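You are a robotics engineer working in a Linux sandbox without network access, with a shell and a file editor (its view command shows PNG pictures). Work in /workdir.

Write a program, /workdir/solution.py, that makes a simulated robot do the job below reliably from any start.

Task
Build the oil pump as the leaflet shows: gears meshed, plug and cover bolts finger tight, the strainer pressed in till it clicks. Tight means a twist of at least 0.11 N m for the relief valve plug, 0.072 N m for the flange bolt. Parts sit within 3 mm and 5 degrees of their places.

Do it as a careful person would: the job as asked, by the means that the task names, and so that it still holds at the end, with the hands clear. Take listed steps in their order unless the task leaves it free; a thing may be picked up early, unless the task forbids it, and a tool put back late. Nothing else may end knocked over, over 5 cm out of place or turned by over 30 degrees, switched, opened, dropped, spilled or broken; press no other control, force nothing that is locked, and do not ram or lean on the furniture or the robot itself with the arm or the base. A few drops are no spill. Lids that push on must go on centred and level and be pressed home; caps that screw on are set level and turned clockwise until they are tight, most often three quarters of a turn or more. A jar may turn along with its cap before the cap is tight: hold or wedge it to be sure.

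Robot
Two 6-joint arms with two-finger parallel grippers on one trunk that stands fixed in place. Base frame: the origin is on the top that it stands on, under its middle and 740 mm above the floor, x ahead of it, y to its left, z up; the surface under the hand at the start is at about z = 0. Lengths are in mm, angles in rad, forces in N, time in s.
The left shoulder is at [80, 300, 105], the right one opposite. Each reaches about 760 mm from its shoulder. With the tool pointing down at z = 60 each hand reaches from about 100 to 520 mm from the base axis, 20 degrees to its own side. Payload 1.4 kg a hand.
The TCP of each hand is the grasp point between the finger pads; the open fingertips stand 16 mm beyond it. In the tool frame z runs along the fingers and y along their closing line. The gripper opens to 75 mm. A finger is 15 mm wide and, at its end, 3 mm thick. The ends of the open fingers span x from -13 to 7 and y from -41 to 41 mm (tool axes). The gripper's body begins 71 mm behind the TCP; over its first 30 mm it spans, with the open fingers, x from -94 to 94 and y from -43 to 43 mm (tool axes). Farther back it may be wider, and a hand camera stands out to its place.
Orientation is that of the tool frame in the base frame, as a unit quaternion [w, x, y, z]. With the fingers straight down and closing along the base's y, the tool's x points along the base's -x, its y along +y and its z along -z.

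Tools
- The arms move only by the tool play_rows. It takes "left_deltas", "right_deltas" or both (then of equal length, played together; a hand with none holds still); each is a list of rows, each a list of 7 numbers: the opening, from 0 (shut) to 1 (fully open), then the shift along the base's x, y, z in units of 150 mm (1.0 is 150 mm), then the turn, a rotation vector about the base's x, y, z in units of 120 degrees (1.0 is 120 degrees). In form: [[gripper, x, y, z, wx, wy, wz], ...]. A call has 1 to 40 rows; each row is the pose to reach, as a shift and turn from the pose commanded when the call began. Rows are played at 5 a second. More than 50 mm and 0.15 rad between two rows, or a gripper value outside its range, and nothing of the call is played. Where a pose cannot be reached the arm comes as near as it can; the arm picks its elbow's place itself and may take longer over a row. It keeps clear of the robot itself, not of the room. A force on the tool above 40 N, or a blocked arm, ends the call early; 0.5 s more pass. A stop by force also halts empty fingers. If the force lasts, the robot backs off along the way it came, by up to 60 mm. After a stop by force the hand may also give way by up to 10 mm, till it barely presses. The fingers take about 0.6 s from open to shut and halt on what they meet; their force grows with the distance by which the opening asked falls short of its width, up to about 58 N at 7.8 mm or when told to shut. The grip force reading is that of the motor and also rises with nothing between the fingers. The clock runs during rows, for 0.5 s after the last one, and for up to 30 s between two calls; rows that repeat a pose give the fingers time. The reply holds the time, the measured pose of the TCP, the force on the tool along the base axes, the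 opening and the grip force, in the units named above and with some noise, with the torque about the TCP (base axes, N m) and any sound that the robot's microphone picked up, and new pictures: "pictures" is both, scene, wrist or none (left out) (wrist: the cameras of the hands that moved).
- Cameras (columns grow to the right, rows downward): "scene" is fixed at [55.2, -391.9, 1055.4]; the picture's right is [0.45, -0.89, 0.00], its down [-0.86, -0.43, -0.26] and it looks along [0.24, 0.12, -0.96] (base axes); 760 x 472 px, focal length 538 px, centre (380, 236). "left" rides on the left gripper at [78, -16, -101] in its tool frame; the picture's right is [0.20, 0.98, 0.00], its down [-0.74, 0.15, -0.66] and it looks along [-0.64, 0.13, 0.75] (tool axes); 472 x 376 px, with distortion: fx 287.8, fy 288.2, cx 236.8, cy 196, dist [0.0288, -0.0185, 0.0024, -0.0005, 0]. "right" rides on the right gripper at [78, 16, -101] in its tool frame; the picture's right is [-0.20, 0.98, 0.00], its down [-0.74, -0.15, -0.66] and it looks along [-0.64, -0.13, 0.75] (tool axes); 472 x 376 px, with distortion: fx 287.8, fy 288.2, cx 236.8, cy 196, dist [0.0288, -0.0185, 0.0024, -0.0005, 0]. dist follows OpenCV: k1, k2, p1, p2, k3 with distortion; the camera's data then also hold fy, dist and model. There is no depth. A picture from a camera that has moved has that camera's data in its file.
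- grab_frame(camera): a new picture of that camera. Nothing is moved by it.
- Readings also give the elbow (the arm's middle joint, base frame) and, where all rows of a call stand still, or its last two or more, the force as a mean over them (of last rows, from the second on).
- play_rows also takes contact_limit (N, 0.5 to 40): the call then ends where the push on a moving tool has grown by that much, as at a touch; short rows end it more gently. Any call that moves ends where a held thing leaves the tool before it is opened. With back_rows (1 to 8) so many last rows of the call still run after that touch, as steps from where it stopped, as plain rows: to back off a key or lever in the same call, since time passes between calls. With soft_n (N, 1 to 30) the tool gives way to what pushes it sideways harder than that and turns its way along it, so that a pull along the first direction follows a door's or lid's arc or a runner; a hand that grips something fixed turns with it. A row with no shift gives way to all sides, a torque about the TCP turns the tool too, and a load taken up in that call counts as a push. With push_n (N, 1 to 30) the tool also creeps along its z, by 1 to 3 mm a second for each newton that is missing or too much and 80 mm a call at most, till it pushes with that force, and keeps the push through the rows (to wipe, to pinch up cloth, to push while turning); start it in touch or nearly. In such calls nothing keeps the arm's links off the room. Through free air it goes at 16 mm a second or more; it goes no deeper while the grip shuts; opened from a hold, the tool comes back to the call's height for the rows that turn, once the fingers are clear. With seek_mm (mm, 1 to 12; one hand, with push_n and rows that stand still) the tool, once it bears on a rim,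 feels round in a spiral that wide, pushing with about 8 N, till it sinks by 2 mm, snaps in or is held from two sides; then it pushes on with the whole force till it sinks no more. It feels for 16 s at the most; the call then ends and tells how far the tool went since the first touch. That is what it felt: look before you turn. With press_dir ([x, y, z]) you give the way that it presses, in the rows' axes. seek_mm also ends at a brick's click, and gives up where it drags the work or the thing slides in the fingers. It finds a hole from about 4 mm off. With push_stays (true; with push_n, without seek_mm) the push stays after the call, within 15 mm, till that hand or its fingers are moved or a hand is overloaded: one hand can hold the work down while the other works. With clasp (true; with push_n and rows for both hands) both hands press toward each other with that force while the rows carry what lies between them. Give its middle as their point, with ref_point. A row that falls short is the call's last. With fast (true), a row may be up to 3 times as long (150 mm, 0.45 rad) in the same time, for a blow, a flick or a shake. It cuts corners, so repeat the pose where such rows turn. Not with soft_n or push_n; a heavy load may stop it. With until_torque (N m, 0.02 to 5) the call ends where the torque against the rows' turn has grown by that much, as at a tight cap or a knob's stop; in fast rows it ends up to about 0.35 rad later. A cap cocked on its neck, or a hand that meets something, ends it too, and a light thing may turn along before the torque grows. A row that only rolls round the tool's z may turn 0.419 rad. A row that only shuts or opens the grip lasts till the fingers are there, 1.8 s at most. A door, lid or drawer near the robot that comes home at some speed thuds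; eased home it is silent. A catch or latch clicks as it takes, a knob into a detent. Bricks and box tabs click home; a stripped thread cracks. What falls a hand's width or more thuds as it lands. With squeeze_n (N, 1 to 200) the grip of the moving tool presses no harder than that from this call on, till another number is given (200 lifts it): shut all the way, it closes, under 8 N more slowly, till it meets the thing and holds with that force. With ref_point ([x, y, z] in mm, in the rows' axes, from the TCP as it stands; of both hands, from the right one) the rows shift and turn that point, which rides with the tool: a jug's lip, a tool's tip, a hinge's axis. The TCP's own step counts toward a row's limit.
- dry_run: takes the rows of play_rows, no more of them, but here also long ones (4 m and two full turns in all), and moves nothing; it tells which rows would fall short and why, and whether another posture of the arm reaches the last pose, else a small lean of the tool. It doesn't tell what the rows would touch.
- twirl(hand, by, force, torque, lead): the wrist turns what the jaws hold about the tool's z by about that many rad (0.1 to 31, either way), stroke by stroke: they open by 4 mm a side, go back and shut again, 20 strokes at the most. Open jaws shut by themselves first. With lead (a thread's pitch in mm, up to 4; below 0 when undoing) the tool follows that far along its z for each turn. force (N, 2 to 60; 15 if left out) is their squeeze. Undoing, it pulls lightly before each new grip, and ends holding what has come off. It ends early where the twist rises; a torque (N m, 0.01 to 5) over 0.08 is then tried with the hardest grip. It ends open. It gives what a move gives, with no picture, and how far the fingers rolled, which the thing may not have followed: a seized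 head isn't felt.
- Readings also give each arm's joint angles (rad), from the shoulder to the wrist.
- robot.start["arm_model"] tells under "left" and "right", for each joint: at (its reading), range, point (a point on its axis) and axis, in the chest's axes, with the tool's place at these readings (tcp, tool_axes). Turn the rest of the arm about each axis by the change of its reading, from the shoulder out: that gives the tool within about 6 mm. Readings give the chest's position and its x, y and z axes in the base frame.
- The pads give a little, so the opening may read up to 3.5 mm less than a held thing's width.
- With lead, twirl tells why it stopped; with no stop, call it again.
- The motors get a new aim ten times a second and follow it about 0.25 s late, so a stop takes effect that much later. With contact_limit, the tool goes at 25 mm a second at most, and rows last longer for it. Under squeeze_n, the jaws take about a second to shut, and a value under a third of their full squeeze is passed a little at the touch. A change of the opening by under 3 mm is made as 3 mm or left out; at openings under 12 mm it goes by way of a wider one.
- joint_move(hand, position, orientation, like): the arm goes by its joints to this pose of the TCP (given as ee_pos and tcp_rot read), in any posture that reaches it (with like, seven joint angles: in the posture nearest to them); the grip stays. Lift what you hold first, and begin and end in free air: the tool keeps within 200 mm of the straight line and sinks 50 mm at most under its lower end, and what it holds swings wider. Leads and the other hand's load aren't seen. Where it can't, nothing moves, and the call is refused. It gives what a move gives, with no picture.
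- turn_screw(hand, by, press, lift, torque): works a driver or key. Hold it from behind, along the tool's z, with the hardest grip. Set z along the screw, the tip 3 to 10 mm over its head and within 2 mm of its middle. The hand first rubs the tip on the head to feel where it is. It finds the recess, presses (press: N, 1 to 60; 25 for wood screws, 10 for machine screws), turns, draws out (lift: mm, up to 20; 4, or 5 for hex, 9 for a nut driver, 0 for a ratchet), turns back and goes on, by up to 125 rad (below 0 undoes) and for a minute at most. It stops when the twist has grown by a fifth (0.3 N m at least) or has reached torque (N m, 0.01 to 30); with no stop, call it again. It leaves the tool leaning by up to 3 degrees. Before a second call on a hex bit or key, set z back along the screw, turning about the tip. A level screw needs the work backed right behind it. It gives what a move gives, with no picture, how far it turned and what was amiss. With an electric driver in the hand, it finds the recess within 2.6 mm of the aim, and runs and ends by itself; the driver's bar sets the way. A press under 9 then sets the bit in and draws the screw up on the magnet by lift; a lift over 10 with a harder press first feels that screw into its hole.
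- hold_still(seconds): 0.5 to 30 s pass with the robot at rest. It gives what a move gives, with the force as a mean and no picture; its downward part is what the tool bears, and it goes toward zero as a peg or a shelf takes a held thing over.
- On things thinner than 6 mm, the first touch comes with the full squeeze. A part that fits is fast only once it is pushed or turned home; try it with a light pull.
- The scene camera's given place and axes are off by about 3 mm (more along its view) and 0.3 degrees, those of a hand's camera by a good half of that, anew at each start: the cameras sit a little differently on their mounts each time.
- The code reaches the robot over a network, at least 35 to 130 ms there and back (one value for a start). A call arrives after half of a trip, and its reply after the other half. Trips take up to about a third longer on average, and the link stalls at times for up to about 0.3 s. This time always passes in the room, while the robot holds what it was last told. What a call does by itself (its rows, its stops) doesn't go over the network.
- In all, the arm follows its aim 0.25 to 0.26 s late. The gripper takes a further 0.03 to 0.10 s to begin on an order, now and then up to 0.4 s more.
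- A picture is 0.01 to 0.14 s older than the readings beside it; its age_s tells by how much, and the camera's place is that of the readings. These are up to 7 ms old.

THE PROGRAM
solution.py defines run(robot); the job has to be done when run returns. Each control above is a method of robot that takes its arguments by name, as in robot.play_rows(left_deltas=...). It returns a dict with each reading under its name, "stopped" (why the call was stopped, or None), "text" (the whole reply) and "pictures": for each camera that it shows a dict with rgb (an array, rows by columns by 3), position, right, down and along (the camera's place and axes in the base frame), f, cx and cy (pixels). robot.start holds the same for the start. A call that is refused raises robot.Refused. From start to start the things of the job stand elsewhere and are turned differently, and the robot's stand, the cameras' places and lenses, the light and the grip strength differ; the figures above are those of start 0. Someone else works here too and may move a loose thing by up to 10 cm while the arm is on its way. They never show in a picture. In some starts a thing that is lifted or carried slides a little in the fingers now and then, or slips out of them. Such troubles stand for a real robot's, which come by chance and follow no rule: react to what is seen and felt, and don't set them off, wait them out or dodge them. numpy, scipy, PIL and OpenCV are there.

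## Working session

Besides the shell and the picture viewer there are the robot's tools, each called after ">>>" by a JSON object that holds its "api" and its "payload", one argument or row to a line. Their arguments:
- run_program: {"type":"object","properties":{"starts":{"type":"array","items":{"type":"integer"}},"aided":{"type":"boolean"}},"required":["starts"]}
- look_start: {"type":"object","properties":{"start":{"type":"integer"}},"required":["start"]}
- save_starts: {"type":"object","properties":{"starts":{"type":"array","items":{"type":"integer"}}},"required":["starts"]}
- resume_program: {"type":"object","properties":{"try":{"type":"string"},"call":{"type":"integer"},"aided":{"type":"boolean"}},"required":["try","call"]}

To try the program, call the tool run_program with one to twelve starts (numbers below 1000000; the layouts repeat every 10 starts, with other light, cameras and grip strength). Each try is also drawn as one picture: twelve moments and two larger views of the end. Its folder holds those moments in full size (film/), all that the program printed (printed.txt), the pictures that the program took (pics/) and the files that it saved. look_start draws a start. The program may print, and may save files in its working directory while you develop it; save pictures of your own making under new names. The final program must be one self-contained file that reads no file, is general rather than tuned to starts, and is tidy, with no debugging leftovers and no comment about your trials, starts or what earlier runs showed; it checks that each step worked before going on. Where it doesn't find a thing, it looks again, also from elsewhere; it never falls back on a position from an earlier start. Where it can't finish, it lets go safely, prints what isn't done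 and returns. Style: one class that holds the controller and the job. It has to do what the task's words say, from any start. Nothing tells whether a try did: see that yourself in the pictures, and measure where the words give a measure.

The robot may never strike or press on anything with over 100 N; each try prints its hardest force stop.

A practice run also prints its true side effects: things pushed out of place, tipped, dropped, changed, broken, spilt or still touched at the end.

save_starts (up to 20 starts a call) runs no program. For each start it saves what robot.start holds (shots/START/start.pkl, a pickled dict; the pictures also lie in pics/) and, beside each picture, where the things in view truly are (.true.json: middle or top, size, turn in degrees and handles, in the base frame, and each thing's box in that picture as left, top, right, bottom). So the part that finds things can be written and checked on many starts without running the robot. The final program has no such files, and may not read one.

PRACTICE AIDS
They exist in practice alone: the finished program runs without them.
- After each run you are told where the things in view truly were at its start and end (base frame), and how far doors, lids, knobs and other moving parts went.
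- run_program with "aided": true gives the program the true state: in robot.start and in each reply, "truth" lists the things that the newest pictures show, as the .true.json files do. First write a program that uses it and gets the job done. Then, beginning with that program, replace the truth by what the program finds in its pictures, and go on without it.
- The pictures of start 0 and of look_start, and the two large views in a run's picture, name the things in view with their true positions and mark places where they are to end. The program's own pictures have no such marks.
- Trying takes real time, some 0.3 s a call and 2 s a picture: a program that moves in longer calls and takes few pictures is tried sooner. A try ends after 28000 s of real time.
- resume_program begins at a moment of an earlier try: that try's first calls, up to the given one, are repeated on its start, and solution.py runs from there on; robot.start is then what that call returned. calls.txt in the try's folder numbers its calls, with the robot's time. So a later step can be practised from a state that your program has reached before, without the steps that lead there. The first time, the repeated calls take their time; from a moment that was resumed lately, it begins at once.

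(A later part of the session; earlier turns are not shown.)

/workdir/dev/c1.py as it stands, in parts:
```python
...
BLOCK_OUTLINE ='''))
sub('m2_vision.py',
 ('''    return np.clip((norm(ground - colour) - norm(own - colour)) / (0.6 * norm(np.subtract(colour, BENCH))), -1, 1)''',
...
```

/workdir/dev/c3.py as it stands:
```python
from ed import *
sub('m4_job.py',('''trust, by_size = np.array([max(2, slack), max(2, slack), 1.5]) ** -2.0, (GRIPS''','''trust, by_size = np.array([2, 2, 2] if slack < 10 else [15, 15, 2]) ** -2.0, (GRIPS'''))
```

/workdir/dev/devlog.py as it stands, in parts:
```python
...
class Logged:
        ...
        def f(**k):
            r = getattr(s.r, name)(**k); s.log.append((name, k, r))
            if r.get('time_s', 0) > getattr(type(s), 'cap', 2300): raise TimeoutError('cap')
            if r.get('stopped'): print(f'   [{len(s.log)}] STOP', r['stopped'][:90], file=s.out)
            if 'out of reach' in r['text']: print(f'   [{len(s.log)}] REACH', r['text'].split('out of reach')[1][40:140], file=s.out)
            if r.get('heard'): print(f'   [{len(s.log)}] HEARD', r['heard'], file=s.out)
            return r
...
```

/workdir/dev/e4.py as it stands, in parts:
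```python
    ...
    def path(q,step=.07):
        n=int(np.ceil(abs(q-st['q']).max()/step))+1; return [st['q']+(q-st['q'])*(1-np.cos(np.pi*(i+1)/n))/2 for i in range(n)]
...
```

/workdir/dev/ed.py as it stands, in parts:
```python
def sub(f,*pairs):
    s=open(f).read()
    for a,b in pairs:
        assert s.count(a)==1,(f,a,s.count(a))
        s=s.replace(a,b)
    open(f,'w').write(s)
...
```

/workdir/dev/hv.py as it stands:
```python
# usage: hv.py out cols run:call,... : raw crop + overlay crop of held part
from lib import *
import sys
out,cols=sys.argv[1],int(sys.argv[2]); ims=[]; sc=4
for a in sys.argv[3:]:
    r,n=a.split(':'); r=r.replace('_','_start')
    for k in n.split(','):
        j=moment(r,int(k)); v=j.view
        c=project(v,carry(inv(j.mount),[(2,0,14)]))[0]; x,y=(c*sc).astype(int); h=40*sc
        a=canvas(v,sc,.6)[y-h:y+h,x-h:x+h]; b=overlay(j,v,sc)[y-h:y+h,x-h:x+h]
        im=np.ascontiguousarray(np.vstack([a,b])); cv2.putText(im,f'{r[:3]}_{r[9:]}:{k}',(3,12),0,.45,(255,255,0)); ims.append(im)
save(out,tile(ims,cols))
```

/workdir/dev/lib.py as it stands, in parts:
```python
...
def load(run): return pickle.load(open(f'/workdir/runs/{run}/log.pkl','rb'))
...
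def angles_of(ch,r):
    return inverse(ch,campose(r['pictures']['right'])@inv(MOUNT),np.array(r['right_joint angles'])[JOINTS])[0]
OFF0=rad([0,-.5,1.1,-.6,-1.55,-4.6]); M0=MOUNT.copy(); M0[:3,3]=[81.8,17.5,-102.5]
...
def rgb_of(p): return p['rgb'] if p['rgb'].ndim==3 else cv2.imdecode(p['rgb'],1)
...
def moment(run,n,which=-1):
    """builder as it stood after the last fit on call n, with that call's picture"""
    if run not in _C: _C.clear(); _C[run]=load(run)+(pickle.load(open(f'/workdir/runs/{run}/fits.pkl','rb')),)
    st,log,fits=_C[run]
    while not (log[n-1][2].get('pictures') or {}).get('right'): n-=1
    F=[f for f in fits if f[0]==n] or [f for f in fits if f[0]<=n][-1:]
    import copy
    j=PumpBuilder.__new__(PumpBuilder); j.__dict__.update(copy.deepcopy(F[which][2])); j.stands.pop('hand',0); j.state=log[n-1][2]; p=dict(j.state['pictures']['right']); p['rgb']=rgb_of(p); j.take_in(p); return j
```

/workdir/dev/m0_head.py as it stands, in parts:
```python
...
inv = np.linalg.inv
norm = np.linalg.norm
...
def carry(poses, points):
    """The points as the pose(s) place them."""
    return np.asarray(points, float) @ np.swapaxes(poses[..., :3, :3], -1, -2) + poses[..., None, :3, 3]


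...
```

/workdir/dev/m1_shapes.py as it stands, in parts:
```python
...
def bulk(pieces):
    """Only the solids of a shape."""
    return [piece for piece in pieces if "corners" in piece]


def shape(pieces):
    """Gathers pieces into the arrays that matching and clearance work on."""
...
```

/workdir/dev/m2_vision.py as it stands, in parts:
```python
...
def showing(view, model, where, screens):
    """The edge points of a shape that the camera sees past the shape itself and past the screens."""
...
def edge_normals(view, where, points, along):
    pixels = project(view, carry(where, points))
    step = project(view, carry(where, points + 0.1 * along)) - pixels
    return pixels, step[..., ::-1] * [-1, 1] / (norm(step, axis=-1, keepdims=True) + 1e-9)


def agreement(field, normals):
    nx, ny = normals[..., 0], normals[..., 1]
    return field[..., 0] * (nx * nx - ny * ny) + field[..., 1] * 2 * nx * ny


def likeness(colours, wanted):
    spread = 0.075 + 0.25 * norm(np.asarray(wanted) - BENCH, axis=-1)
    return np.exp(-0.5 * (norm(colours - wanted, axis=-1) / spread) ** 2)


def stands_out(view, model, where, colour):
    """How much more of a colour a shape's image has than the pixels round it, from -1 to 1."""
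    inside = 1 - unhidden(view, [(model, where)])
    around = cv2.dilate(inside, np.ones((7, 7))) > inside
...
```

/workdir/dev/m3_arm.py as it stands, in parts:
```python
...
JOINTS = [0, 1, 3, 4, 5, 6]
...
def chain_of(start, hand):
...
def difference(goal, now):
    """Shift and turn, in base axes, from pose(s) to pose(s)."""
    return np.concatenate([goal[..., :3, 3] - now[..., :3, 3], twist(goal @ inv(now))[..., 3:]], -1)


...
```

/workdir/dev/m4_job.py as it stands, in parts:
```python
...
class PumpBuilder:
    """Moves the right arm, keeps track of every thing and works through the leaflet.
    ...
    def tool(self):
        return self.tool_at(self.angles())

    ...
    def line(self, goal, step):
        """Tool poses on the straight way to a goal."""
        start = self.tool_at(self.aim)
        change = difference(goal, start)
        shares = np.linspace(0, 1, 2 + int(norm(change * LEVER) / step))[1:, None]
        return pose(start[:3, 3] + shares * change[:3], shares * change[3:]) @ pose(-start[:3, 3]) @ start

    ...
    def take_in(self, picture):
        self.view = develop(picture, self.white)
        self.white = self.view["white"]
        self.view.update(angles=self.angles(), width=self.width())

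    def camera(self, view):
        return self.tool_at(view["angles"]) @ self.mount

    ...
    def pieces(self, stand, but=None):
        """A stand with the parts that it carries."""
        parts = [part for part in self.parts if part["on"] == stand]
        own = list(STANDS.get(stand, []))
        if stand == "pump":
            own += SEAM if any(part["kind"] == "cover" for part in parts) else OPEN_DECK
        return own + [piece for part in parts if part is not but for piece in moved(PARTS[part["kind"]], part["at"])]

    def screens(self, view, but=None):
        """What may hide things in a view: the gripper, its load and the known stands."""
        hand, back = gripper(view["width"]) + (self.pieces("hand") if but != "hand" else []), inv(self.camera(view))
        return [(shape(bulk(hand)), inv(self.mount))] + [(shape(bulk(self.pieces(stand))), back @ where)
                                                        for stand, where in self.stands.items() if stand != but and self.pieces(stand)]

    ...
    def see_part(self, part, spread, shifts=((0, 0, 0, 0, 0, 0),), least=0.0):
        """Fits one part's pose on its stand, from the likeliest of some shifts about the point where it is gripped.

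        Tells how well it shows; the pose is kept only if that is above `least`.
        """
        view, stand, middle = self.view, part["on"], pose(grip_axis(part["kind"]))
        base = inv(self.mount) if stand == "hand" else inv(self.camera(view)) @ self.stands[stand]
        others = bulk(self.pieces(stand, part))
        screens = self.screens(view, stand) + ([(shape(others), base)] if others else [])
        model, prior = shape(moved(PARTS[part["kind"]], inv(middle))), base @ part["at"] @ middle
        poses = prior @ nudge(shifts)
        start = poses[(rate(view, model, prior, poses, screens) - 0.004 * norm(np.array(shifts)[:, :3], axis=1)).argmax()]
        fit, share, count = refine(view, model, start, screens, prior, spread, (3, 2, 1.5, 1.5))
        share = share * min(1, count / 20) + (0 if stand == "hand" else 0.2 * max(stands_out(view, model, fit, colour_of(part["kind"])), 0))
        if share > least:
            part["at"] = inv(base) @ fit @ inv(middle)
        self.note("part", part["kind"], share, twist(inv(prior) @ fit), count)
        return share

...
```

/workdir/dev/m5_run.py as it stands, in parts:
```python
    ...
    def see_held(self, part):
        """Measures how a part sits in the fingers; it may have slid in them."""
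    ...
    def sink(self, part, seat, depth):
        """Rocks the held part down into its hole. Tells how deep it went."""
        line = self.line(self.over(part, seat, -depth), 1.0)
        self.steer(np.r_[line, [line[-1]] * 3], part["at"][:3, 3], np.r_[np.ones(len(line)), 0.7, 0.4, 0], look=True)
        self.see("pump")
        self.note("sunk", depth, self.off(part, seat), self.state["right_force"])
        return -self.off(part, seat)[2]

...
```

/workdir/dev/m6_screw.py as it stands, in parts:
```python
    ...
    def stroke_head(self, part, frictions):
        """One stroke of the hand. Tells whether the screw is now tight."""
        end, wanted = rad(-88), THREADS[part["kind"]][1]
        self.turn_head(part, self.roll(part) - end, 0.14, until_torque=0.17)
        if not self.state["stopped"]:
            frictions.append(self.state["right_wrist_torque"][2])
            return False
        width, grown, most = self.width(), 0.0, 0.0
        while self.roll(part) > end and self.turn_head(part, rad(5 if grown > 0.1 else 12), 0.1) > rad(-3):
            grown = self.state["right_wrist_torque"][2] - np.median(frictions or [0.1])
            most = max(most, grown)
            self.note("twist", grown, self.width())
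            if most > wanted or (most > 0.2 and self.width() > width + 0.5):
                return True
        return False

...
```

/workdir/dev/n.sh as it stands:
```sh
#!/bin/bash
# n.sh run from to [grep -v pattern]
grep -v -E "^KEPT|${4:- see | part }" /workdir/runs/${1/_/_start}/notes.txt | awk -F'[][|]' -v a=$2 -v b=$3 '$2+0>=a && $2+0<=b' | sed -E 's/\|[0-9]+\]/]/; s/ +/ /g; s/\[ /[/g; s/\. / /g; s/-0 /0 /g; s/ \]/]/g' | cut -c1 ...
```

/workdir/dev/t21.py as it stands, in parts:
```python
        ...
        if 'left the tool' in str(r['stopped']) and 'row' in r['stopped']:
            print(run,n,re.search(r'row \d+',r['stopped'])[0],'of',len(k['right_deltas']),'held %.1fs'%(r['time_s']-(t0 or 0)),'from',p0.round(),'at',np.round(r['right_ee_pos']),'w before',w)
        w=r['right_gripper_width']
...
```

View /workdir/v/a.png

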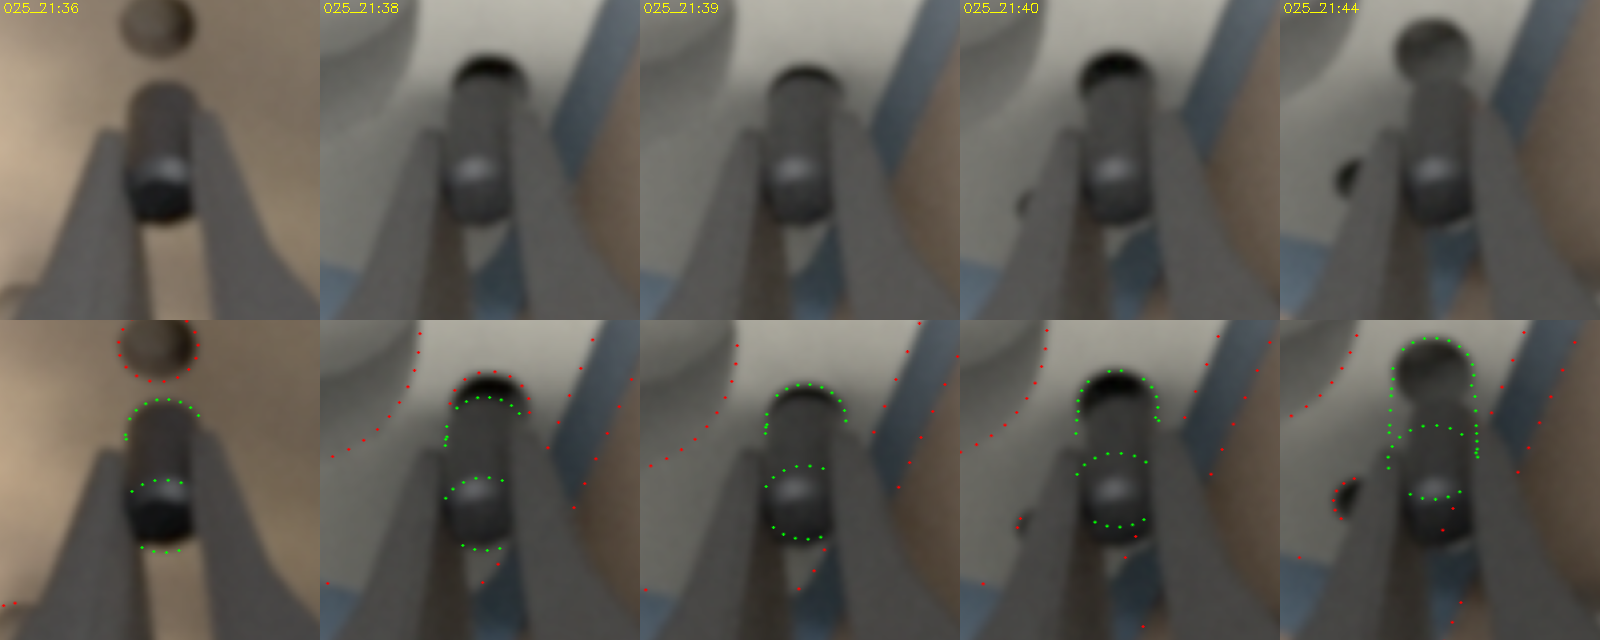

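```bash
cd /workdir/dev; cat > t22.py <<'E'
# held periods: fitted in-hand pose changes vs truth
from lib import *
import sys
TN = {'drive gear': 'drive', 'bolt': 'flange'}
for d in sorted(glob.glob('/workdir/runs/02[45]_start*')):
    run=os.path.basename(d); st,log=load(run); fits=pickle.load(open(d+'/fits.pkl','rb'))
    last={}
    for n,w,snap in fits:
        if w[0]=='part' and any(p['on']=='hand' for p in snap['parts']): last[n]=snap
    cur=None; rows=[]
    def flush():
        if len(rows)>1:
            a=np.array([r[1] for r in rows]); t=np.array([r[2] for r in rows])
            if abs(a[:,:3]).max()>1.3 or np.ptp(t[:,3])>4:
                print(run[:3],run[9:],cur[0],' | '.join(f"{r[0]}: {r[1][0]:.1f} {r[1][2]:.1f} {np.degrees(r[1][4]):.0f} T{r[2][0]-t[0,0]:.0f} {r[2][2]-t[0,2]:.0f} {r[2][3]:.0f}" for r in rows[:6]))
        tot.append(len(rows))
    tot=[]
    for n,snap in last.items():
        p=next(p for p in snap['parts'] if p['on']=='hand'); key=(p['kind'],p['width'])
        if key!=cur or n>pn+4: flush(); rows=[]; cur=key; at0=p['at']
        pn=n
        j=PumpBuilder.__new__(PumpBuilder); j.__dict__.update(snap); j.state=log[n-1][2]; T=j.tool()
        tr=[t for t in j.state.get('truth',[]) if TN.get(p['kind'],p['kind']) in t['name']]
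        t=min(tr,key=lambda t:norm(t['centre']-T[:3,3]),default=None)
        if t is None: continue
        c=carry(inv(T),[t['centre']])[0]
        rows.append((n,difference(p['at'],at0),np.r_[c,t['tilt']]))
    flush()
E
python3 t22.py | cut -c1-210
```

```text
024 1 spindle 66: 0.0 0.0 0 T0 0 88 | 67: 0.0 0.0 0 T4 -6 178
024 1 plunger 142: 0.0 0.0 0 T0 0 91 | 143: 0.3 0.6 4 T2 -1 1
024 1 dowel 241: 0.0 0.0 0 T0 0 90 | 242: 0.2 -0.1 0 T2 -6 174
024 1 bolt 330: 0.0 0.0 0 T0 0 73 | 331: 0.0 -0.1 0 T-5 2 3 | 332: -0.0 -0.1 0 T-4 2 2 | 333: -0.0 -0.1 0 T-6 2 2
024 1 bolt 345: 0.0 0.0 -0 T0 0 16 | 346: 0.3 0.1 1 T1 -1 2 | 347: 0.5 0.1 1 T-0 -2 2
024 1 bolt 450: 0.0 0.0 -0 T0 0 5 | 451: 0.2 0.0 -0 T-4 3 76
024 1 bolt 480: 0.0 0.0 -0 T0 0 71 | 481: -0.2 0.2 -1 T-2 0 2 | 482: -0.5 0.4 -2 T-2 1 2
024 2 drive gear 103: 0.0 0.0 -0 T0 0 178 | 105: 0.2 -0.5 -1 T-8 11 110
024 2 drive gear 130: 0.0 0.0 0 T0 0 92 | 132: 0.1 -0.2 -0 T-12 -4 111
024 2 drive gear 148: 0.0 0.0 0 T0 0 90 | 149: -1.2 1.1 -0 T12 2 2 | 150: -1.7 1.1 -1 T11 2 1 | 151: -1.8 1.3 -1 T12 3 0
024 2 idler gear 164: 0.0 0.0 -0 T0 0 1 | 165: 0.4 -0.4 0 T-12 -3 2 | 166: 0.9 -0.9 0 T-12 -3 2 | 167: 1.4 -1.4 1 T-12 -3 1
024 2 bolt 359: 0.0 0.0 0 T0 0 178 | 360: 0.3 -0.5 -0 T-10 4 110
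024 2 bolt 394: 0.0 0.0 0 T0 0 73 | 395: -0.1 0.0 -1 T-14 -5 1 | 396: -0.1 0.1 -1 T-15 -5 2
024 3 dowel 209: 0.0 0.0 -0 T0 0 70 | 210: 1.8 -0.1 -1 T-0 -2 70 | 211: 4.3 1.2 -21 T-0 -2 70
024 3 bolt 343: 0.0 0.0 -0 T0 0 3 | 344: -1.2 -0.6 2 T2 -2 78
024 3 bolt 402: 0.0 0.0 0 T0 0 3 | 403: 0.1 0.1 0 T-1 -3 72
024 3 bolt 433: 0.0 0.0 0 T0 0 72 | 436: -0.2 0.2 -1 T-1 -2 2
024 3 bolt 515: 0.0 0.0 0 T0 0 73 | 518: -0.4 0.4 -1 T-2 -4 2
024 4 drive gear 51: 0.0 0.0 -0 T0 0 1 | 52: 0.4 5.3 0 T-3 4 0 | 53: 0.1 5.6 0 T-3 3 0 | 54: -0.0 5.7 -0 T-2 4 0
024 4 idler gear 84: 0.0 0.0 0 T0 0 1 | 85: -0.1 -0.0 -1 T-6 -5 2 | 86: -0.1 -0.1 -1 T-6 -5 2 | 87: -0.0 -0.2 -1 T-6 -5 1 | 90: -0.0 -0.2 -1 T-4 -7 4 | 91: 0.8 -0.5 2 T-4 -7 2
024 4 spring 171: 0.0 0.0 0 T0 0 88 | 172: -0.2 0.0 -0 T-6 2 109
024 4 spring 193: 0.0 0.0 -0 T0 0 88 | 194: 0.0 0.0 0 T6 4 6
024 4 strainer 411: 0.0 0.0 0 T0 0 180 | 412: 0.8 -1.2 2 T6 5 108
024 5 spindle 23: 0.0 0.0 -0 T0 0 3 | 24: -3.9 1.5 -4 T1 -0 2 | 25: -2.3 1.5 -3 T1 -0 5 | 26: -1.1 1.5 -2 T3 1 6 | 27: 0.2 1.4 0 T4 -0 6
024 5 drive gear 68: 0.0 0.0 0 T0 0 90 | 70: -3.1 3.5 -0 T-13 -1 2 | 71: -3.7 4.0 -0 T-14 -1 1 | 72: -3.9 4.3 -0 T-14 -2 0 | 73: -4.1 4.3 -1 T-13 -1 0
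024 5 dowel 198: 0.0 0.0 0 T0 0 89 | 199: 0.0 0.0 0 T0 6 13
024 5 dowel 224: 0.0 0.0 -0 T0 0 89 | 225: 0.1 -0.1 1 T-5 -1 5
024 5 bolt 451: 0.0 0.0 0 T0 0 1 | 452: -0.0 -0.1 -0 T-5 -2 1 | 453: 0.1 -0.2 -0 T-5 -2 0 | 455: 0.1 -0.3 -0 T-5 -2 0 | 457: 0.2 -0.4 -0 T-5 -2 0 | 459: 0.3 -0.5 -0 T-5 -2 0
024 5 bolt 545: 0.0 0.0 0 T0 0 3 | 546: 0.0 0.0 0 T1 -6 74
024 5 bolt 586: 0.0 0.0 -0 T0 0 61 | 587: 1.6 -0.3 1 T-6 2 90
024 5 bolt 624: 0.0 0.0 0 T0 0 99 | 625: -0.1 0.2 -0 T2 -4 73
024 8 plug 119: 0.0 0.0 0 T0 0 91 | 120: 0.0 0.0 0 T-0 -1 8
025 11 dowel 23: 0.0 0.0 -0 T0 0 1 | 24: -0.1 0.0 -1 T-7 -2 1 | 25: 4.9 0.1 18 T-9 -1 3 | 26: 4.5 0.1 18 T-7 0 16 | 27: 4.5 0.1 18 T-7 0 17
025 11 bolt 136: 0.0 0.0 0 T0 0 60 | 137: 0.7 0.3 -1 T4 -2 33
025 11 bolt 155: 0.0 0.0 -0 T0 0 100 | 156: -0.1 0.4 -1 T-0 -1 74
025 11 bolt 171: 0.0 0.0 -0 T0 0 69 | 173: -0.6 0.3 -2 T1 -3 2 | 174: -0.9 0.4 -3 T1 -3 1 | 175: -1.0 0.5 -3 T1 -2 2
025 11 bolt 251: 0.0 0.0 0 T0 0 72 | 252: -0.1 0.1 -0 T-2 1 1 | 253: -0.5 0.3 -2 T-2 1 1
025 12 plunger 201: 0.0 0.0 -0 T0 0 111 | 202: 0.0 0.0 -0 T-0 -4 124 | 203: 0.2 -0.1 -0 T0 -4 124 | 204: 5.5 -1.5 9 T1 -4 124 | 205: 14.0 -5.6 30 T1 -3 116
025 12 spring 250: 0.0 0.0 0 T0 0 91 | 251: 1.0 2.6 2 T3 4 110
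025 12 spring 268: 0.0 0.0 -0 T0 0 92 | 269: 0.0 0.0 -0 T6 -5 6
025 12 dowel 433: 0.0 0.0 0 T0 0 74 | 434: -0.0 0.0 -0 T1 14 155
025 12 dowel 449: 0.0 0.0 -0 T0 0 90 | 450: 0.2 0.0 0 T6 -6 4
025 12 dowel 463: 0.0 0.0 -0 T0 0 1 | 464: -0.0 0.0 -0 T-1 -2 10 | 465: 3.1 0.2 14 T-1 -1 2 | 466: 6.9 0.4 20 T-0 1 13 | 467: 7.2 0.3 20 T1 1 18 | 469: -0.4 0.7 0 T0 1 19
025 12 cover 523: 0.0 0.0 -0 T0 0 11 | 524: -0.1 -0.2 -1 T1 -1 3 | 527: 0.4 -0.2 -3 T-1 -2 2 | 530: 0.4 -0.2 -3 T-4 1 2
025 12 cover 544: 0.0 0.0 -0 T0 0 1 | 545: -0.0 -0.0 0 T-2 -1 1 | 546: -0.1 -0.1 -0 T-2 -2 1 | 547: -0.1 -0.1 -0 T-2 -2 0 | 549: -1.6 -1.0 -7 T-2 -3 7 | 551: -2.3 -1.2 -10 T-2 -3 4
025 13 dowel 23: 0.0 0.0 0 T0 0 1 | 24: 0.0 0.0 0 T-5 -4 1 | 25: 1.4 0.1 3 T-4 -4 2 | 26: 1.4 0.1 3 T-4 -3 2 | 27: 5.2 0.2 4 T-2 -3 2 | 29: 6.2 1.2 -11 T-3 -3 2
025 13 bolt 87: 0.0 0.0 0 T0 0 102 | 88: 0.0 0.0 0 T3 -0 79
025 13 bolt 101: 0.0 0.0 -0 T0 0 73 | 102: -0.0 0.0 -0 T8 1 2 | 103: -0.4 0.2 -1 T8 2 2
025 13 strainer 287: 0.0 0.0 0 T0 0 179 | 288: 0.1 0.0 0 T-11 -4 111
025 13 strainer 309: 0.0 0.0 -0 T0 0 70 | 310: 0.2 0.0 0 T-2 -3 1 | 311: 0.4 -0.1 0 T-3 -3 2 | 312: 0.4 -0.1 0 T-3 -3 2
025 14 spring 264: 0.0 0.0 0 T0 0 96 | 265: -0.1 -0.0 -0 T7 4 174
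025 14 spring 283: 0.0 0.0 -0 T0 0 179 | 284: 0.0 -0.0 0 T-5 -6 179 | 285: 0.1 -0.1 0 T-5 -6 178 | 286: 0.1 -0.1 0 T-5 -6 178 | 287: 0.1 -0.1 0 T-5 -5 178 | 289: 0.1 -0.1 0 T-4 -6 178
025 15 bolt 191: 0.0 0.0 -0 T0 0 74 | 192: 0.1 0.0 -0 T4 3 2 | 193: -0.1 0.1 -1 T4 3 1
025 17 bolt 87: 0.0 0.0 0 T0 0 83 | 88: -0.2 -0.1 -0 T8 -1 75
025 17 bolt 103: 0.0 0.0 -0 T0 0 72 | 105: -0.3 0.3 -1 T7 -2 2 | 106: -0.6 0.5 -2 T7 -2 2
025 17 bolt 139: 0.0 0.0 -0 T0 0 101 | 140: -0.9 2.3 3 T-2 -1 75
025 17 bolt 155: 0.0 0.0 -0 T0 0 73 | 157: -0.1 0.1 -0 T6 0 2 | 158: -0.4 0.3 -1 T6 -1 2 | 159: -0.4 0.4 -1 T6 -0 2
025 17 bolt 230: 0.0 0.0 -0 T0 0 102 | 231: -0.1 0.1 0 T2 1 77
025 17 bolt 245: 0.0 0.0 0 T0 0 73 | 246: -0.2 0.2 -1 T6 1 2 | 247: -0.4 0.3 -1 T6 -0 3
025 18 spindle 37: 0.0 0.0 0 T0 0 103 | 38: -0.0 0.3 -1 T-3 -3 123
025 18 spindle 56: 0.0 0.0 0 T0 0 89 | 57: -0.3 -0.1 -0 T3 0 7
025 18 drive gear 121: 0.0 0.0 0 T0 0 21 | 122: 0.1 -0.0 -0 T-3 -2 1 | 123: -0.0 -0.0 -0 T-3 -2 0 | 124: 0.0 -0.1 -0 T-4 -2 0 | 125: -0.0 -0.2 -0 T-3 -1 0 | 127: -0.1 -0.1 -0 T-4 -2 0
025 18 idler gear 142: 0.0 0.0 0 T0 0 1 | 143: 1.0 2.3 0 T-1 2 1 | 144: 0.9 2.4 0 T-0 1 0 | 145: 0.9 2.5 1 T-1 1 0
025 18 spring 190: 0.0 0.0 0 T0 0 84 | 191: 4.4 1.6 -4 T3 1 103 | 192: 7.7 3.1 4 T1 1 107 | 193: 9.8 4.3 7 T1 1 99 | 194: 9.8 4.3 7 T2 0 96
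025 18 plug 229: 0.0 0.0 0 T0 0 91 | 230: 0.0 0.0 0 T-0 -0 1
025 18 dowel 274: 0.0 0.0 -0 T0 0 91 | 275: 0.5 0.1 -1 T3 -3 108
025 18 dowel 290: 0.0 0.0 -0 T0 0 92 | 291: 0.1 0.1 0 T-1 -0 7
025 18 dowel 304: 0.0 0.0 -0 T0 0 1 | 305: -0.1 0.0 -0 T0 -0 1 | 306: 1.6 -0.3 3 T1 1 2 | 307: 4.5 -0.6 17 T1 0 2 | 308: 7.5 -1.3 25 T2 1 16
025 18 dowel 330: 0.0 0.0 0 T0 0 3 | 331: 0.1 0.0 -0 T3 -2 3 | 332: 1.4 0.1 -2 T1 -3 8 | 333: -0.6 -0.0 -3 T0 -3 10 | 334: -3.5 -0.8 -22 T1 -2 11 | 337: -2.6 -0.2 -17 T-4 -7 6
025 19 dowel 36: 0.0 0.0 -0 T0 0 1 | 37: -0.1 0.0 -0 T-8 -3 2 | 38: 0.0 0.1 0 T-9 -3 2 | 39: 0.0 0.1 0 T-9 -3 2 | 40: 1.5 0.1 1 T-9 -2 2
025 19 bolt 106: 0.0 0.0 0 T0 0 59 | 107: -0.1 0.1 -0 T19 0 70
025 19 bolt 121: 0.0 0.0 -0 T0 0 73 | 123: -0.2 0.2 -1 T-8 -1 2 | 124: -0.4 0.4 -1 T-9 -1 2
025 19 bolt 152: 0.0 0.0 -0 T0 0 75 | 153: -0.2 0.1 -1 T-18 -1 3 | 154: -0.1 -0.0 -0 T-17 -1 3 | 155: -0.3 -0.0 -1 T-17 -1 2
025 19 bolt 202: 0.0 0.0 0 T0 0 73 | 204: -0.2 0.2 -1 T-5 -3 2 | 205: -0.3 0.2 -1 T-6 -4 3
025 19 strainer 239: 0.0 0.0 -0 T0 0 180 | 240: -0.2 -0.2 -0 T-4 -9 112
025 19 strainer 260: 0.0 0.0 -0 T0 0 70 | 261: 0.4 -0.2 0 T-10 -1 1 | 262: 0.4 -0.1 0 T-10 -1 2 | 263: 0.3 -0.1 0 T-10 -1 2
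025 21 dowel 36: 0.0 0.0 0 T0 0 1 | 37: 0.1 0.0 -0 T-3 -2 2 | 38: 0.2 0.1 -0 T-4 -2 2 | 39: 2.0 0.1 1 T-3 -2 2 | 40: 4.0 0.2 1 T-3 -1 1 | 42: 3.9 0.2 1 T-3 -2 1
025 21 dowel 105: 0.0 0.0 0 T0 0 91 | 106: 0.3 2.2 7 T-5 -1 93
025 21 dowel 120: 0.0 0.0 -0 T0 0 87 | 121: 0.0 0.0 -0 T3 -6 172
025 21 dowel 135: 0.0 0.0 0 T0 0 179 | 136: -0.1 0.0 -1 T11 -1 178 | 137: -0.1 0.0 -1 T11 1 177 | 138: 1.0 0.0 1 T11 -0 177 | 139: 2.6 0.1 1 T11 0 179 | 141: 2.8 0.1 1 T10 1 179
025 21 bolt 168: 0.0 0.0 0 T0 0 1 | 169: -1.3 0.2 -0 T1 1 2 | 170: -1.6 0.3 -1 T1 0 1
025 21 bolt 213: 0.0 0.0 0 T0 0 9 | 214: 0.0 0.0 0 T-0 6 64
025 21 bolt 233: 0.0 0.0 -0 T0 0 75 | 234: 0.2 1.2 -4 T1 5 147
025 21 bolt 253: 0.0 0.0 0 T0 0 179 | 254: 0.2 -0.3 1 T-3 3 105
025 21 bolt 285: 0.0 0.0 0 T0 0 73 | 286: -0.3 0.3 -1 T-1 3 1 | 287: -0.4 0.5 -2 T-2 3 1
025 21 strainer 521: 0.0 0.0 0 T0 0 70 | 522: 0.4 -0.2 0 T-2 -0 0 | 523: 0.1 -0.0 -0 T-3 -0 2 | 524: 0.0 0.1 -0 T-3 -1 2 | 525: -0.1 0.3 -0 T-3 -0 2
025 22 spindle 41: 0.0 0.0 -0 T0 0 90 | 42: -0.4 0.5 -0 T15 -6 110
025 22 spindle 63: 0.0 0.0 -0 T0 0 91 | 64: 0.0 0.0 -0 T18 4 68
025 22 spindle 95: 0.0 0.0 0 T0 0 90 | 96: -0.2 0.2 0 T4 -9 173
025 22 drive gear 157: 0.0 0.0 0 T0 0 91 | 159: -1.0 1.0 -0 T8 -3 1 | 160: -1.4 1.2 -1 T9 -3 1 | 161: -1.5 1.5 -0 T9 -2 0 | 162: -1.5 1.6 -0 T8 -3 0 | 165: -1.7 1.4 -1 T9 -2 1
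025 22 plunger 216: 0.0 0.0 0 T0 0 24 | 217: 0.3 0.2 1 T7 3 3 | 218: 0.2 0.2 1 T6 3 4 | 219: 0.1 0.2 1 T7 2 4 | 220: 0.3 0.4 2 T6 3 4
025 22 spring 262: 0.0 0.0 -0 T0 0 49 | 264: -3.3 -3.3 -5 T-0 5 135
025 22 spring 284: 0.0 0.0 -0 T0 0 87 | 286: -0.1 0.0 -0 T-7 8 4
025 22 spring 354: 0.0 0.0 -0 T0 0 177 | 355: 0.0 0.0 -0 T-1 -1 176 | 356: 0.3 -0.1 0 T-1 0 176 | 357: -0.9 0.4 -0 T-1 -0 176 | 358: -1.0 0.4 -0 T-2 -1 176 | 360: 6.3 0.4 6 T-2 -0 176
025 22 plug 418: 0.0 0.0 -0 T0 0 90 | 419: 0.3 0.1 1 T-2 2 110
025 22 plug 435: 0.0 0.0 0 T0 0 92 | 437: -0.1 -0.2 -0 T12 2 6
025 22 dowel 522: 0.0 0.0 -0 T0 0 84 | 523: 0.0 0.0 -0 T3 -7 177
```

```bash
cd /workdir/dev; cp m[0-9]_*.py old/; cat ed.py; cat > c7.py <<'E'
from ed import *
sub('m2_vision.py',('''def agreement(field, normals):
    nx, ny = normals[..., 0], normals[..., 1]
    return field[..., 0] * (nx * nx - ny * ny) + field[..., 1] * 2 * nx * ny
''','''def agreement(field, normals):
    nx, ny = normals[..., 0], normals[..., 1]
    return field[..., 0] * (nx * nx - ny * ny) + field[..., 1] * 2 * nx * ny


def blanked(view, model, where, screens):
    """The view without the edges that a known shape accounts for."""
    field = view["field"].copy()
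    for pixel, (nx, ny) in zip(*edge_normals(view, where, *showing(view, model, where, screens))):
        ends = [np.round(16 * (pixel + side * np.array([-ny, nx]))).astype(int).tolist() for side in (-2.5, 2.5)]
        cv2.line(field, *ends, (-0.4 * (nx * nx - ny * ny), -0.8 * nx * ny), 3, shift=4)
    return dict(view, field=field, blurred={})
'''))
sub('m4_job.py',('''        others = bulk(self.pieces(stand, part))
''','''        others = bulk(self.pieces(stand, part))
        if stand == "hand":
            view = blanked(view, shape(self.pieces("pump")), inv(self.camera(view)) @ self.stands["pump"], self.screens(view, "pump"))
'''))
E
python3 c7.py; cat > t23.py <<'E'
# replay see_held over held periods with the current code
from lib import *
import sys, copy
from multiprocessing import Pool
TN = {'drive gear': 'drive', 'bolt': 'flange'}
def job(d):
    run=os.path.basename(d); st,log=load(run); fits=pickle.load(open(d+'/fits.pkl','rb')); last={}; out=[]
    for n,w,snap in fits:
        if w[0]=='part' and any(p['on']=='hand' for p in snap['parts']): last[n]=snap
    cur=None; pn=-9; seqs=[]
    for n,snap in last.items():
        p=next(p for p in snap['parts'] if p['on']=='hand'); key=(p['kind'],p['width'])
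        if key!=cur or n>pn+4: seqs.append([]); cur=key
        pn=n; seqs[-1].append((n,snap))
    for seq in seqs:
        rows=[]
        for i,(n,snap) in enumerate(seq[:6]):
            j=PumpBuilder.__new__(PumpBuilder); j.__dict__.update(copy.deepcopy(snap)); j.state=log[n-1][2]
            pic=dict(j.state['pictures']['right']); pic['rgb']=rgb_of(pic); j.take_in(pic)
            p=next(p for p in j.parts if p['on']=='hand'); old=p['at']; notes=[]; j.note=lambda *w: notes.append(w)
            if i==0: at0=at=p['at']; shows=p['shows'] or 0.7; carried={}; continue
            p.update(carried); p.update(at=at,shows=shows); j.see_held(p); step=difference(p['at'],at); at,shows=p['at'],p['shows']; carried={k:p[k] for k in p if k not in('on','hole')}
            tr=[t for t in j.state.get('truth',[]) if TN.get(p['kind'],p['kind']) in t['name']]; T=j.tool()
            t=min(tr,key=lambda t:norm(t['centre']-T[:3,3]),default=None); c=carry(inv(T),[t['centre']])[0] if t else np.zeros(3)
            rows.append((n,difference(at,at0),step,notes[0][2],len(notes)>1 and notes[1][2],c,t and t['tilt'],difference(old,at0)))
        if len(rows)>1:
            bad=max(norm(r[2][:3]) for r in rows[1:])>0.8
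            out.append((p['kind'],bad,f"{run[1:3]}_{run[9:]} {p['kind']} "+' | '.join(f"{r[0]}: {r[1][0]:.1f} {r[1][2]:.1f} {np.degrees(r[1][4]):.0f} s{r[3]*100:.0f}"+(f"/{r[4]*100:.0f}" if r[4] else '')+f" T{r[5][0]-rows[0][5][0]:.0f} {r[6]}" for r in rows)))
    return out
with Pool(os.cpu_count()) as P: R=sum(P.map(job,sorted(glob.glob('/workdir/runs/02[45]_start*'))),[])
print(len(R),sum(r[0]=='dowel' for r in R))
for r in R:
    if r[1]: print(r[2][:190])
E
nproc; time python3 t23.py
```

```text
def sub(f,*pairs):
    s=open(f).read()
    for a,b in pairs:
        assert s.count(a)==1,(f,a,s.count(a))
        s=s.replace(a,b)
    open(f,'w').write(s)
def cut(f,a,b,new):
    s=open(f).read(); i=s.index(a); k=s.index(b,i) if b else len(s); open(f,'w').write(s[:i]+new+s[k:])
2
196 34
24_3 dowel 210: 1.4 -0.0 -0 s33/29 T0 70 | 211: 0.6 0.0 -0 s28/28 T-0 70
24_5 spindle 24: -3.9 1.4 -4 s55/82 T0 2 | 25: -2.3 1.5 -3 s69 T0 5 | 26: -1.1 1.4 -2 s78 T1 6 | 27: 0.2 1.3 0 s77 T3 6
24_5 drive gear 70: -1.2 1.3 -0 s60 T0 2 | 71: -2.8 2.9 -0 s86 T-1 1 | 72: -3.5 3.8 -0 s84 T-1 0 | 73: -3.9 4.1 -1 s83 T0 0
25_12 cover 495: 0.0 -0.0 0 s78 T0 1 | 498: 1.2 0.3 4 s84 T0 3
25_12 cover 545: -0.0 -0.0 0 s91 T0 1 | 546: -0.1 -0.1 -0 s91 T-0 1 | 547: -0.1 -0.1 -0 s89 T-0 0 | 549: -1.6 -1.1 -7 s88 T0 7 | 551: -2.3 -1.2 -10 s93 T-0 4
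25_18 spring 191: -0.6 -0.2 -0 s15 T0 103 | 192: 0.2 0.1 0 s28/33 T-1 107 | 193: 0.6 0.2 0 s36 T-1 99 | 194: 1.0 0.3 -0 s55/55 T-1 96
25_18 dowel 331: 0.1 0.0 -0 s74 T0 3 | 332: -1.9 0.2 -10 s48/60 T-2 8 | 333: -1.6 0.3 -11 s58 T-2 10 | 334: -2.4 0.2 -11 s36/37 T-2 11 | 337: -1.9 0.3 -11 s44/47 T-7 6
25_18 cover 369: -0.6 -1.1 -2 s90 T0 4 | 370: -0.6 -1.2 -3 s88 T-1 1 | 371: 0.4 0.3 -0 s94 T-0 3
25_22 spring 355: 0.3 -0.0 0 s16/16 T0 176 | 356: -0.9 0.5 -0 s25/29 T-0 176 | 357: -0.8 0.4 -0 s26/27 T0 176 | 358: -1.0 0.5 -0 s21/26 T-1 176 | 360: -1.1 0.5 -0 s29/32 T-1 176
real	0m41.233s
user	1m19.219s
sys	0m1.624s
```

```bash
cd /workdir/dev; ./n.sh 025_22 226 384 " see | part |spied" | cut -c1-125
```

```text
[226] bore 1.00
[226] ===== spring
[227] grip spring 0.00 0 7 1.01 0.86 False
[232] shut 12.50 54.00 [-1.1 0 -0.9 -0.2 -0.3 -0.2] T[160, -181] z[12, 38] y-75 t0
[236] DROPPED 16 [410.5 -208.6 84.1]
[236] TROUBLE the spring is lost
[239] proud 0.00 [26.8 -66.6 151.1] T[404, -189] z[63, 93] y-116 t62
[240] bore 0.00
[243] closer 1.19 [393.1 -189.8 69.7 -72 90] T[404, -189] z[63, 93] y-116 t62
[244] grip spring 50.00 0 0 19.47 4.77 6.00
 [249] STOP stopped in row 1 (right hand): the force on the tool passed its limit at 41 N (the reading
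[249] shut 22.20 0.10 [5.3 -2.1 -0.1 -6 -0.2 0.2] T[407, -187] z[62, 94] y-104 t49
[249] TROUBLE the fingers did not shut on the spring
[252] grip spring -45.00 0 12 23.82 6.03 6.00
[260] shut 12.60 53.70 [-0.8 -1.1 -0.1 0.1 0 -0.2] T[408, -185] z[64, 95] y-103 t49
[262] SLID? 0.25 0.00
[264] SLID? 0.25 0.33
[271] closer 1.18 [298.7 -423.9 -2.4 73 90] T[310, -423] z[-2, 16] y-17 t90
[272] grip spring 60.00 1 0 21.57 4.05 6.00
[282] shut 12.50 53.90 [4.6 0.2 -2.5 0.2 1.5 0.3] T[309, -420] z[-2, 16] y-20 t90
[296] closer 1.28 [246.3 -2.5 -1.1 11.7 0] T[258, -3] z[0, 26] y177 t0
[297] grip spring 0.00 0 3 2.47 0.04 False
[302] shut 12.50 54.10 [-2.2 -0.1 0.2 0.1 -0.4 0.1] T[259, -3] z[0, 26] y176 t0
[306] hover [-2.8 -11.4 5.2 -2.3 0.5 0.4] T[432, -216] z[78, 105] y-175 t3
[307] hover [-3.2 -11.7 4.4 -2.7 0.8 0.6] T[432, -216] z[77, 104] y-175 t3
[308] hover [-2.9 -10.9 6 -2.7 1 0.7] T[431, -216] z[78, 105] y-175 t3
[309] sunk 6 [-4.6 -13.3 -0.6 -3.4 1.3 0.6] [-1.3, -5.2, 5.4] T[433, -218] z[72, 99] y-175 t4
[310] hover [-3 -12 4 -2.7 0.8 0.6] T[432, -216] z[76, 103] y-176 t3
[311] hover [-2.9 -11.8 4.3 -2.6 1 0.6] T[432, -216] z[77, 104] y-176 t3
[312] hover [-2.6 -11.1 5.5 -2.5 1 0.5] T[431, -216] z[78, 105] y-176 t3
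[313] sunk 6 [-3.1 -13.8 -0.6 -3.7 0.9 0.5] [0.1, -6.6, 5.0] T[434, -217] z[72, 99] y-176 t4
[314] hover [-1.2 -12.4 4.4 -2.8 0.6 0.6] T[433, -215] z[77, 104] y-176 t3
[315] hover [4.3 -12.4 3.7 -2.8 -0.4 0.7] T[434, -209] z[76, 103] y-176 t3
[316] hover [5.1 22 0.5 4.9 -1.1 -0.8] T[403, -200] z[73, 100] y-177 t5
[317] sunk 6 [1.7 23.1 -8.4 5 -0.7 -1.2] [-1.9, -0.9, -2.1] T[401, -205] z[64, 91] y-178 t5
[318] sunk 12.00 [1.5 23.2 -10.3 4.7 -0.8 -1.1] [-6.7, -1.8, 0.0] T[401, -205] z[62, 89] y-178 t5
 [319] HEARD thud
[320] proud 0.00 [13.3 -80.5 144.8] T[373, -225] z[8, 34] y-127 t180
[321] bore 0.00
[321] TROUBLE the spring is lost
[324] proud 0.00 [18.7 -68.7 150.5] T[373, -225] z[8, 34] y-127 t180
[325] bore 0.00
[327] closer 1.30 [362.5 -223.8 7.6 -8.2 0] T[373, -225] z[8, 34] y-127 t180
[328] grip spring 0.00 0 18 8.11 5.73 False
[330] TROUBLE the spring has moved
[333] grip spring 0.00 0 20 12.60 10.21 False
[335] TROUBLE the spring has moved
[338] grip spring 30.00 0 6 12.84 3.00 False
[352] shut 12.50 53.50 [2.6 8 -1.1 -1.9 0.6 0.9] T[364, -222] z[8, 34] y-126 t179
[354] SLID? 0.31 0.44
[355] SLID? 0.19 0.20
[356] SLID? 0.26 0.12
[356] hover [4.2 -2.7 2.9 -0.4 -0.3 0.3] T[421, -205] z[75, 102] y-137 t176
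[357] SLID? 0.24 0.18
[357] hover [2 -3.2 4.5 -0.7 -0.3 0.1] T[421, -207] z[76, 104] y-137 t176
[358] SLID? 0.13 0.17
[358] hover [2.5 -1.8 5.1 -0.5 -0.5 0.3] T[420, -206] z[77, 104] y-137 t176
[359] sunk 6 [2.1 -3 -0.4 -0.9 -1.1 -0.1] [1.3, -1.1, 11.9] T[420, -207] z[72, 99] y-137 t177
[360] SLID? 0.26 0.50
[360] hover [-4.7 0.3 1 -0.4 6.5 -0.2] T[419, -206] z[76, 103] y-137 t176
[361] SLID? 0.15 0.38
[361] hover [-5.9 0.7 1.1 -0.2 8.3 -0.1] T[419, -204] z[78, 105] y-137 t178
[362] SLID? 0.14 0.27
[362] hover [3.1 -0.6 7.1 -0.3 2.9 -0.2] T[423, -201] z[82, 111] y-137 t170
[363] sunk 6 [1.3 -2.5 -4.1 -0.7 -0.3 -0.1] [-3.6, 1.4, -2.1] T[423, -204] z[71, 100] y-137 t166
[364] sunk 12.00 [3.3 -4.5 -4.3 -0.7 -1.5 0] [-6.6, -2.4, 6.7] T[425, -204] z[70, 100] y-137 t165
[365] SLID? 0.16 0.43
[365] hover [-1.8 2.2 5.2 -0.2 19.4 0.5] T[419, -202] z[77, 106] y-137 t167
[366] SLID? 0.16 0.36
[366] hover [-0.1 -2.3 0 -0.1 1.2 0.2] T[420, -208] z[73, 105] y-140 t147
[367] SLID? 0.40 0.37
[367] hover [-1.6 0.7 3.5 -0.2 1 -0.3] T[418, -207] z[76, 107] y-141 t146
[368] sunk 6 [2.2 -3.3 -3.5 -1.1 -0.6 -0.1] [-4.4, 1.6, 0.5] T[422, -207] z[69, 100] y-140 t145
[369] sunk 12.00 [3 -4.6 -3.9 -1.2 -1.7 0.2] [-2.9, -2.9, 1.3] T[423, -208] z[68, 100] y-140 t144
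[370] SLID? 0.28 0.44
[370] hover [1.6 -0.1 2 0 0.4 0.3] T[420, -204] z[76, 108] y-140 t145
[371] SLID? 0.52 0.52
[371] hover [0.2 0.4 2.2 -0.2 0.1 0] T[419, -205] z[77, 109] y-141 t145
[372] sunk 6 [0.6 -1.3 -5.2 -0.4 -0.3 -0.2] [4.3, -1.9, 0.4] T[421, -204] z[70, 102] y-140 t144
[373] sunk 12.00 [5.2 -3.1 -5.1 -1.4 -1.6 0.5] [0.1, -1.0, 0.9] T[424, -202] z[70, 102] y-139 t143
[374] SLID? 0.34 0.45
[374] hover [0.6 1 3.4 0.3 0.9 0.2] T[419, -204] z[80, 112] y-141 t144
[375] sunk 6 [1 -1.3 -6.3 -0.6 0 0.2] [0.4, 0.4, 2.4] T[420, -205] z[71, 102] y-140 t144
[376] sunk 12.00 [2.6 -3.8 -7 -1.1 -1.2 0.3] [-1.2, 0.0, 0.1] T[422, -205] z[70, 101] y-140 t142
[377] SLID? 0.24 0.39
[377] hover [-0.5 1.3 2.4 0.2 0.4 0.1] T[418, -205] z[80, 112] y-141 t144
[378] SLID? 0.41 0.40
[378] hover [1.2 -0.1 2.2 -0.3 0 0.7] T[419, -206] z[80, 112] y-141 t143
[379] sunk 6 [-0.7 0.2 -5.5 0.4 0.1 -0.5] [-1.6, 0.3, 1.8] T[420, -207] z[73, 104] y-142 t143
[380] sunk 12.00 [0.2 -3.6 -9.9 -0.8 -0.5 -0.4] [-2.9, 1.5, 0.4] T[423, -208] z[68, 100] y-141 t143
[382] proud 0.67 [12.8 -140.1 18.9] T[421, -214] z[67, 89] y-162 t102
[383] bore 0.81
[383] ===== plug
[384] grip plug 7.00 0 1 2.24 0.44 False
```

```bash
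cd /workdir/dev; cat > t24.py <<'E'
from lib import *
import sys
run=sys.argv[1].replace('_','_start'); st,log=load(run); fits=pickle.load(open(f'/workdir/runs/{run}/fits.pkl','rb')); A={f[0]:f[2]['aim'] for f in fits}
ch=chain_of(st,'right')
for n in range(int(sys.argv[2]),int(sys.argv[3])+1):
    nm,k,r=log[n-1]; q=np.array(r['right_joint angles'])[JOINTS]
    print(n,len(k.get('right_deltas',[])),np.degrees(q).round(1),np.degrees(A[n]-q).round(1) if n in A else '',np.round(r['right_force']),np.round(r['right_wrist_torque'],1))
E
python3 t24.py 025_22 297 318 | sed -E 's/ +/ /g'
```

```text
297 4 [57.9 30.4 74.8 71.9 90.5 2.1] [ 0. -0.1 -0.7 1. -0.1 -0.1] [3. 4. 0.] [ 0. -0. -0.]
298 3 [58.3 29.1 85.8 63.3 90.5 -0.1] [4. 6. 1.] [-0. 0.1 -0. ]
299 12 [58.2 29.2 85.8 62.6 90.3 -0.5] [ 0. 0. -0.4 0.1 0. -0.1] [ 2. 4. -0.] [-0.1 0. 0. ]
300 12 [58.8 29.2 85.1 62.9 90.2 -3.7] [-2. -3. -2.] [-0. -0. -0.1]
301 13 [58.8 30.2 87.5 59.3 90.4 -3.8] [-3. -4. -2.] [ 0. -0. -0.]
302 3 [58.8 30.2 87.5 59.2 90.4 -3.7] [ 0.1 0. -0.1 0.4 -0. -0. ] [3. 6. 3.] [-0.1 0. -0. ]
303 3 [59.1 29.4 87.4 59.9 90.5 -3.7] [4. 6. 0.] [0. 0.1 0. ]
304 5 [59. 28.4 85.7 62. 90.6 -3.7] [ 0.1 -0.2 -0.3 0.6 0.5 0.6] [ 0. -0. -4.] [0. 0. 0.]
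305 19 [ 20.7 26. 74.1 76.9 90.5 -52.2] [ 0. -0.2 0.4 -0.4 -0.3 -0.1] [7. 3. 4.] [ 0. 0.1 -0.1]
306 14 [ 20.3 25.8 76.7 73.1 91.5 -53.4] [ 0.1 0. 0.1 0.6 -0.7 0.3] [ 0. -3. 2.] [ 0. -0. 0.]
307 13 [ 20.4 25.5 77.4 72.7 91.8 -53.4] [ 0.2 0.2 -0.3 1.3 -1.5 0.6] [8. 1. 4.] [-0.1 -0. 0. ]
308 12 [ 20.6 25.6 76.9 73.2 91.8 -53.4] [ 0. 0. 0.1 1.1 -1.7 0.6] [-2. -4. 0.] [-0.1 -0.2 0. ]
309 17 [ 20.5 25.4 79. 71. 92.5 -53.4] [ 0.2 0.4 0.2 1.3 -2.9 0.8] [-1. -5. 5.] [-0.1 -0.1 -0. ]
310 13 [ 20.4 25.7 77.2 72.8 91.6 -53.4] [ 0.2 0.2 -0.1 1.4 -1.8 0.6] [ 1. -5. -1.] [-0.1 -0.2 -0. ]
311 12 [ 20.5 25.8 77. 73. 91.6 -53.4] [ 0.1 0. -0. 1.3 -1.8 0.6] [ 9. -3. 4.] [-0.1 -0. 0. ]
312 12 [ 20.5 25.9 76.6 73.5 91.4 -53.4] [ 0.1 -0.1 0.3 0.9 -1.7 0.6] [ 8. -2. 5.] [-0. -0. 0.]
313 16 [ 20.6 25.2 79.2 70.6 92. -53.4] [-0. 0.6 -0. 1.9 -2.8 0.7] [ 0. -7. 5.] [-0. -0.1 0. ]
314 13 [ 20.5 25.8 77. 72.8 91.1 -53.4] [ 0.1 0. 0.1 1.3 -1.5 0.6] [ 3. -4. 2.] [-0.2 -0.1 0. ]
315 12 [ 20.6 25.8 76.8 72.3 90.1 -53.4] [-0.1 0.1 0.2 1.9 -0.8 0.6] [ 6. -2. 4.] [-0.2 -0.2 0.1]
316 12 [ 20.7 25.9 77.3 77.2 85.4 -51.9] [-0.2 -0.2 -0.1 -2.1 2.7 -0.7] [-0. -1. -1.] [-0. -0. 0.]
317 17 [ 20.2 25.5 80. 75. 85.7 -52. ] [-0.2 -0. -0.5 -2.7 3.4 -1.4] [-2. -1. -2.] [ 0. -0. -0.1]
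318 12 [ 20.3 25.2 81. 74. 85.9 -52. ] [-0.3 0.3 -0.3 -3.3 3.4 -1.4] [-7. -2. 0.] [ 0. -0. 0.]
```

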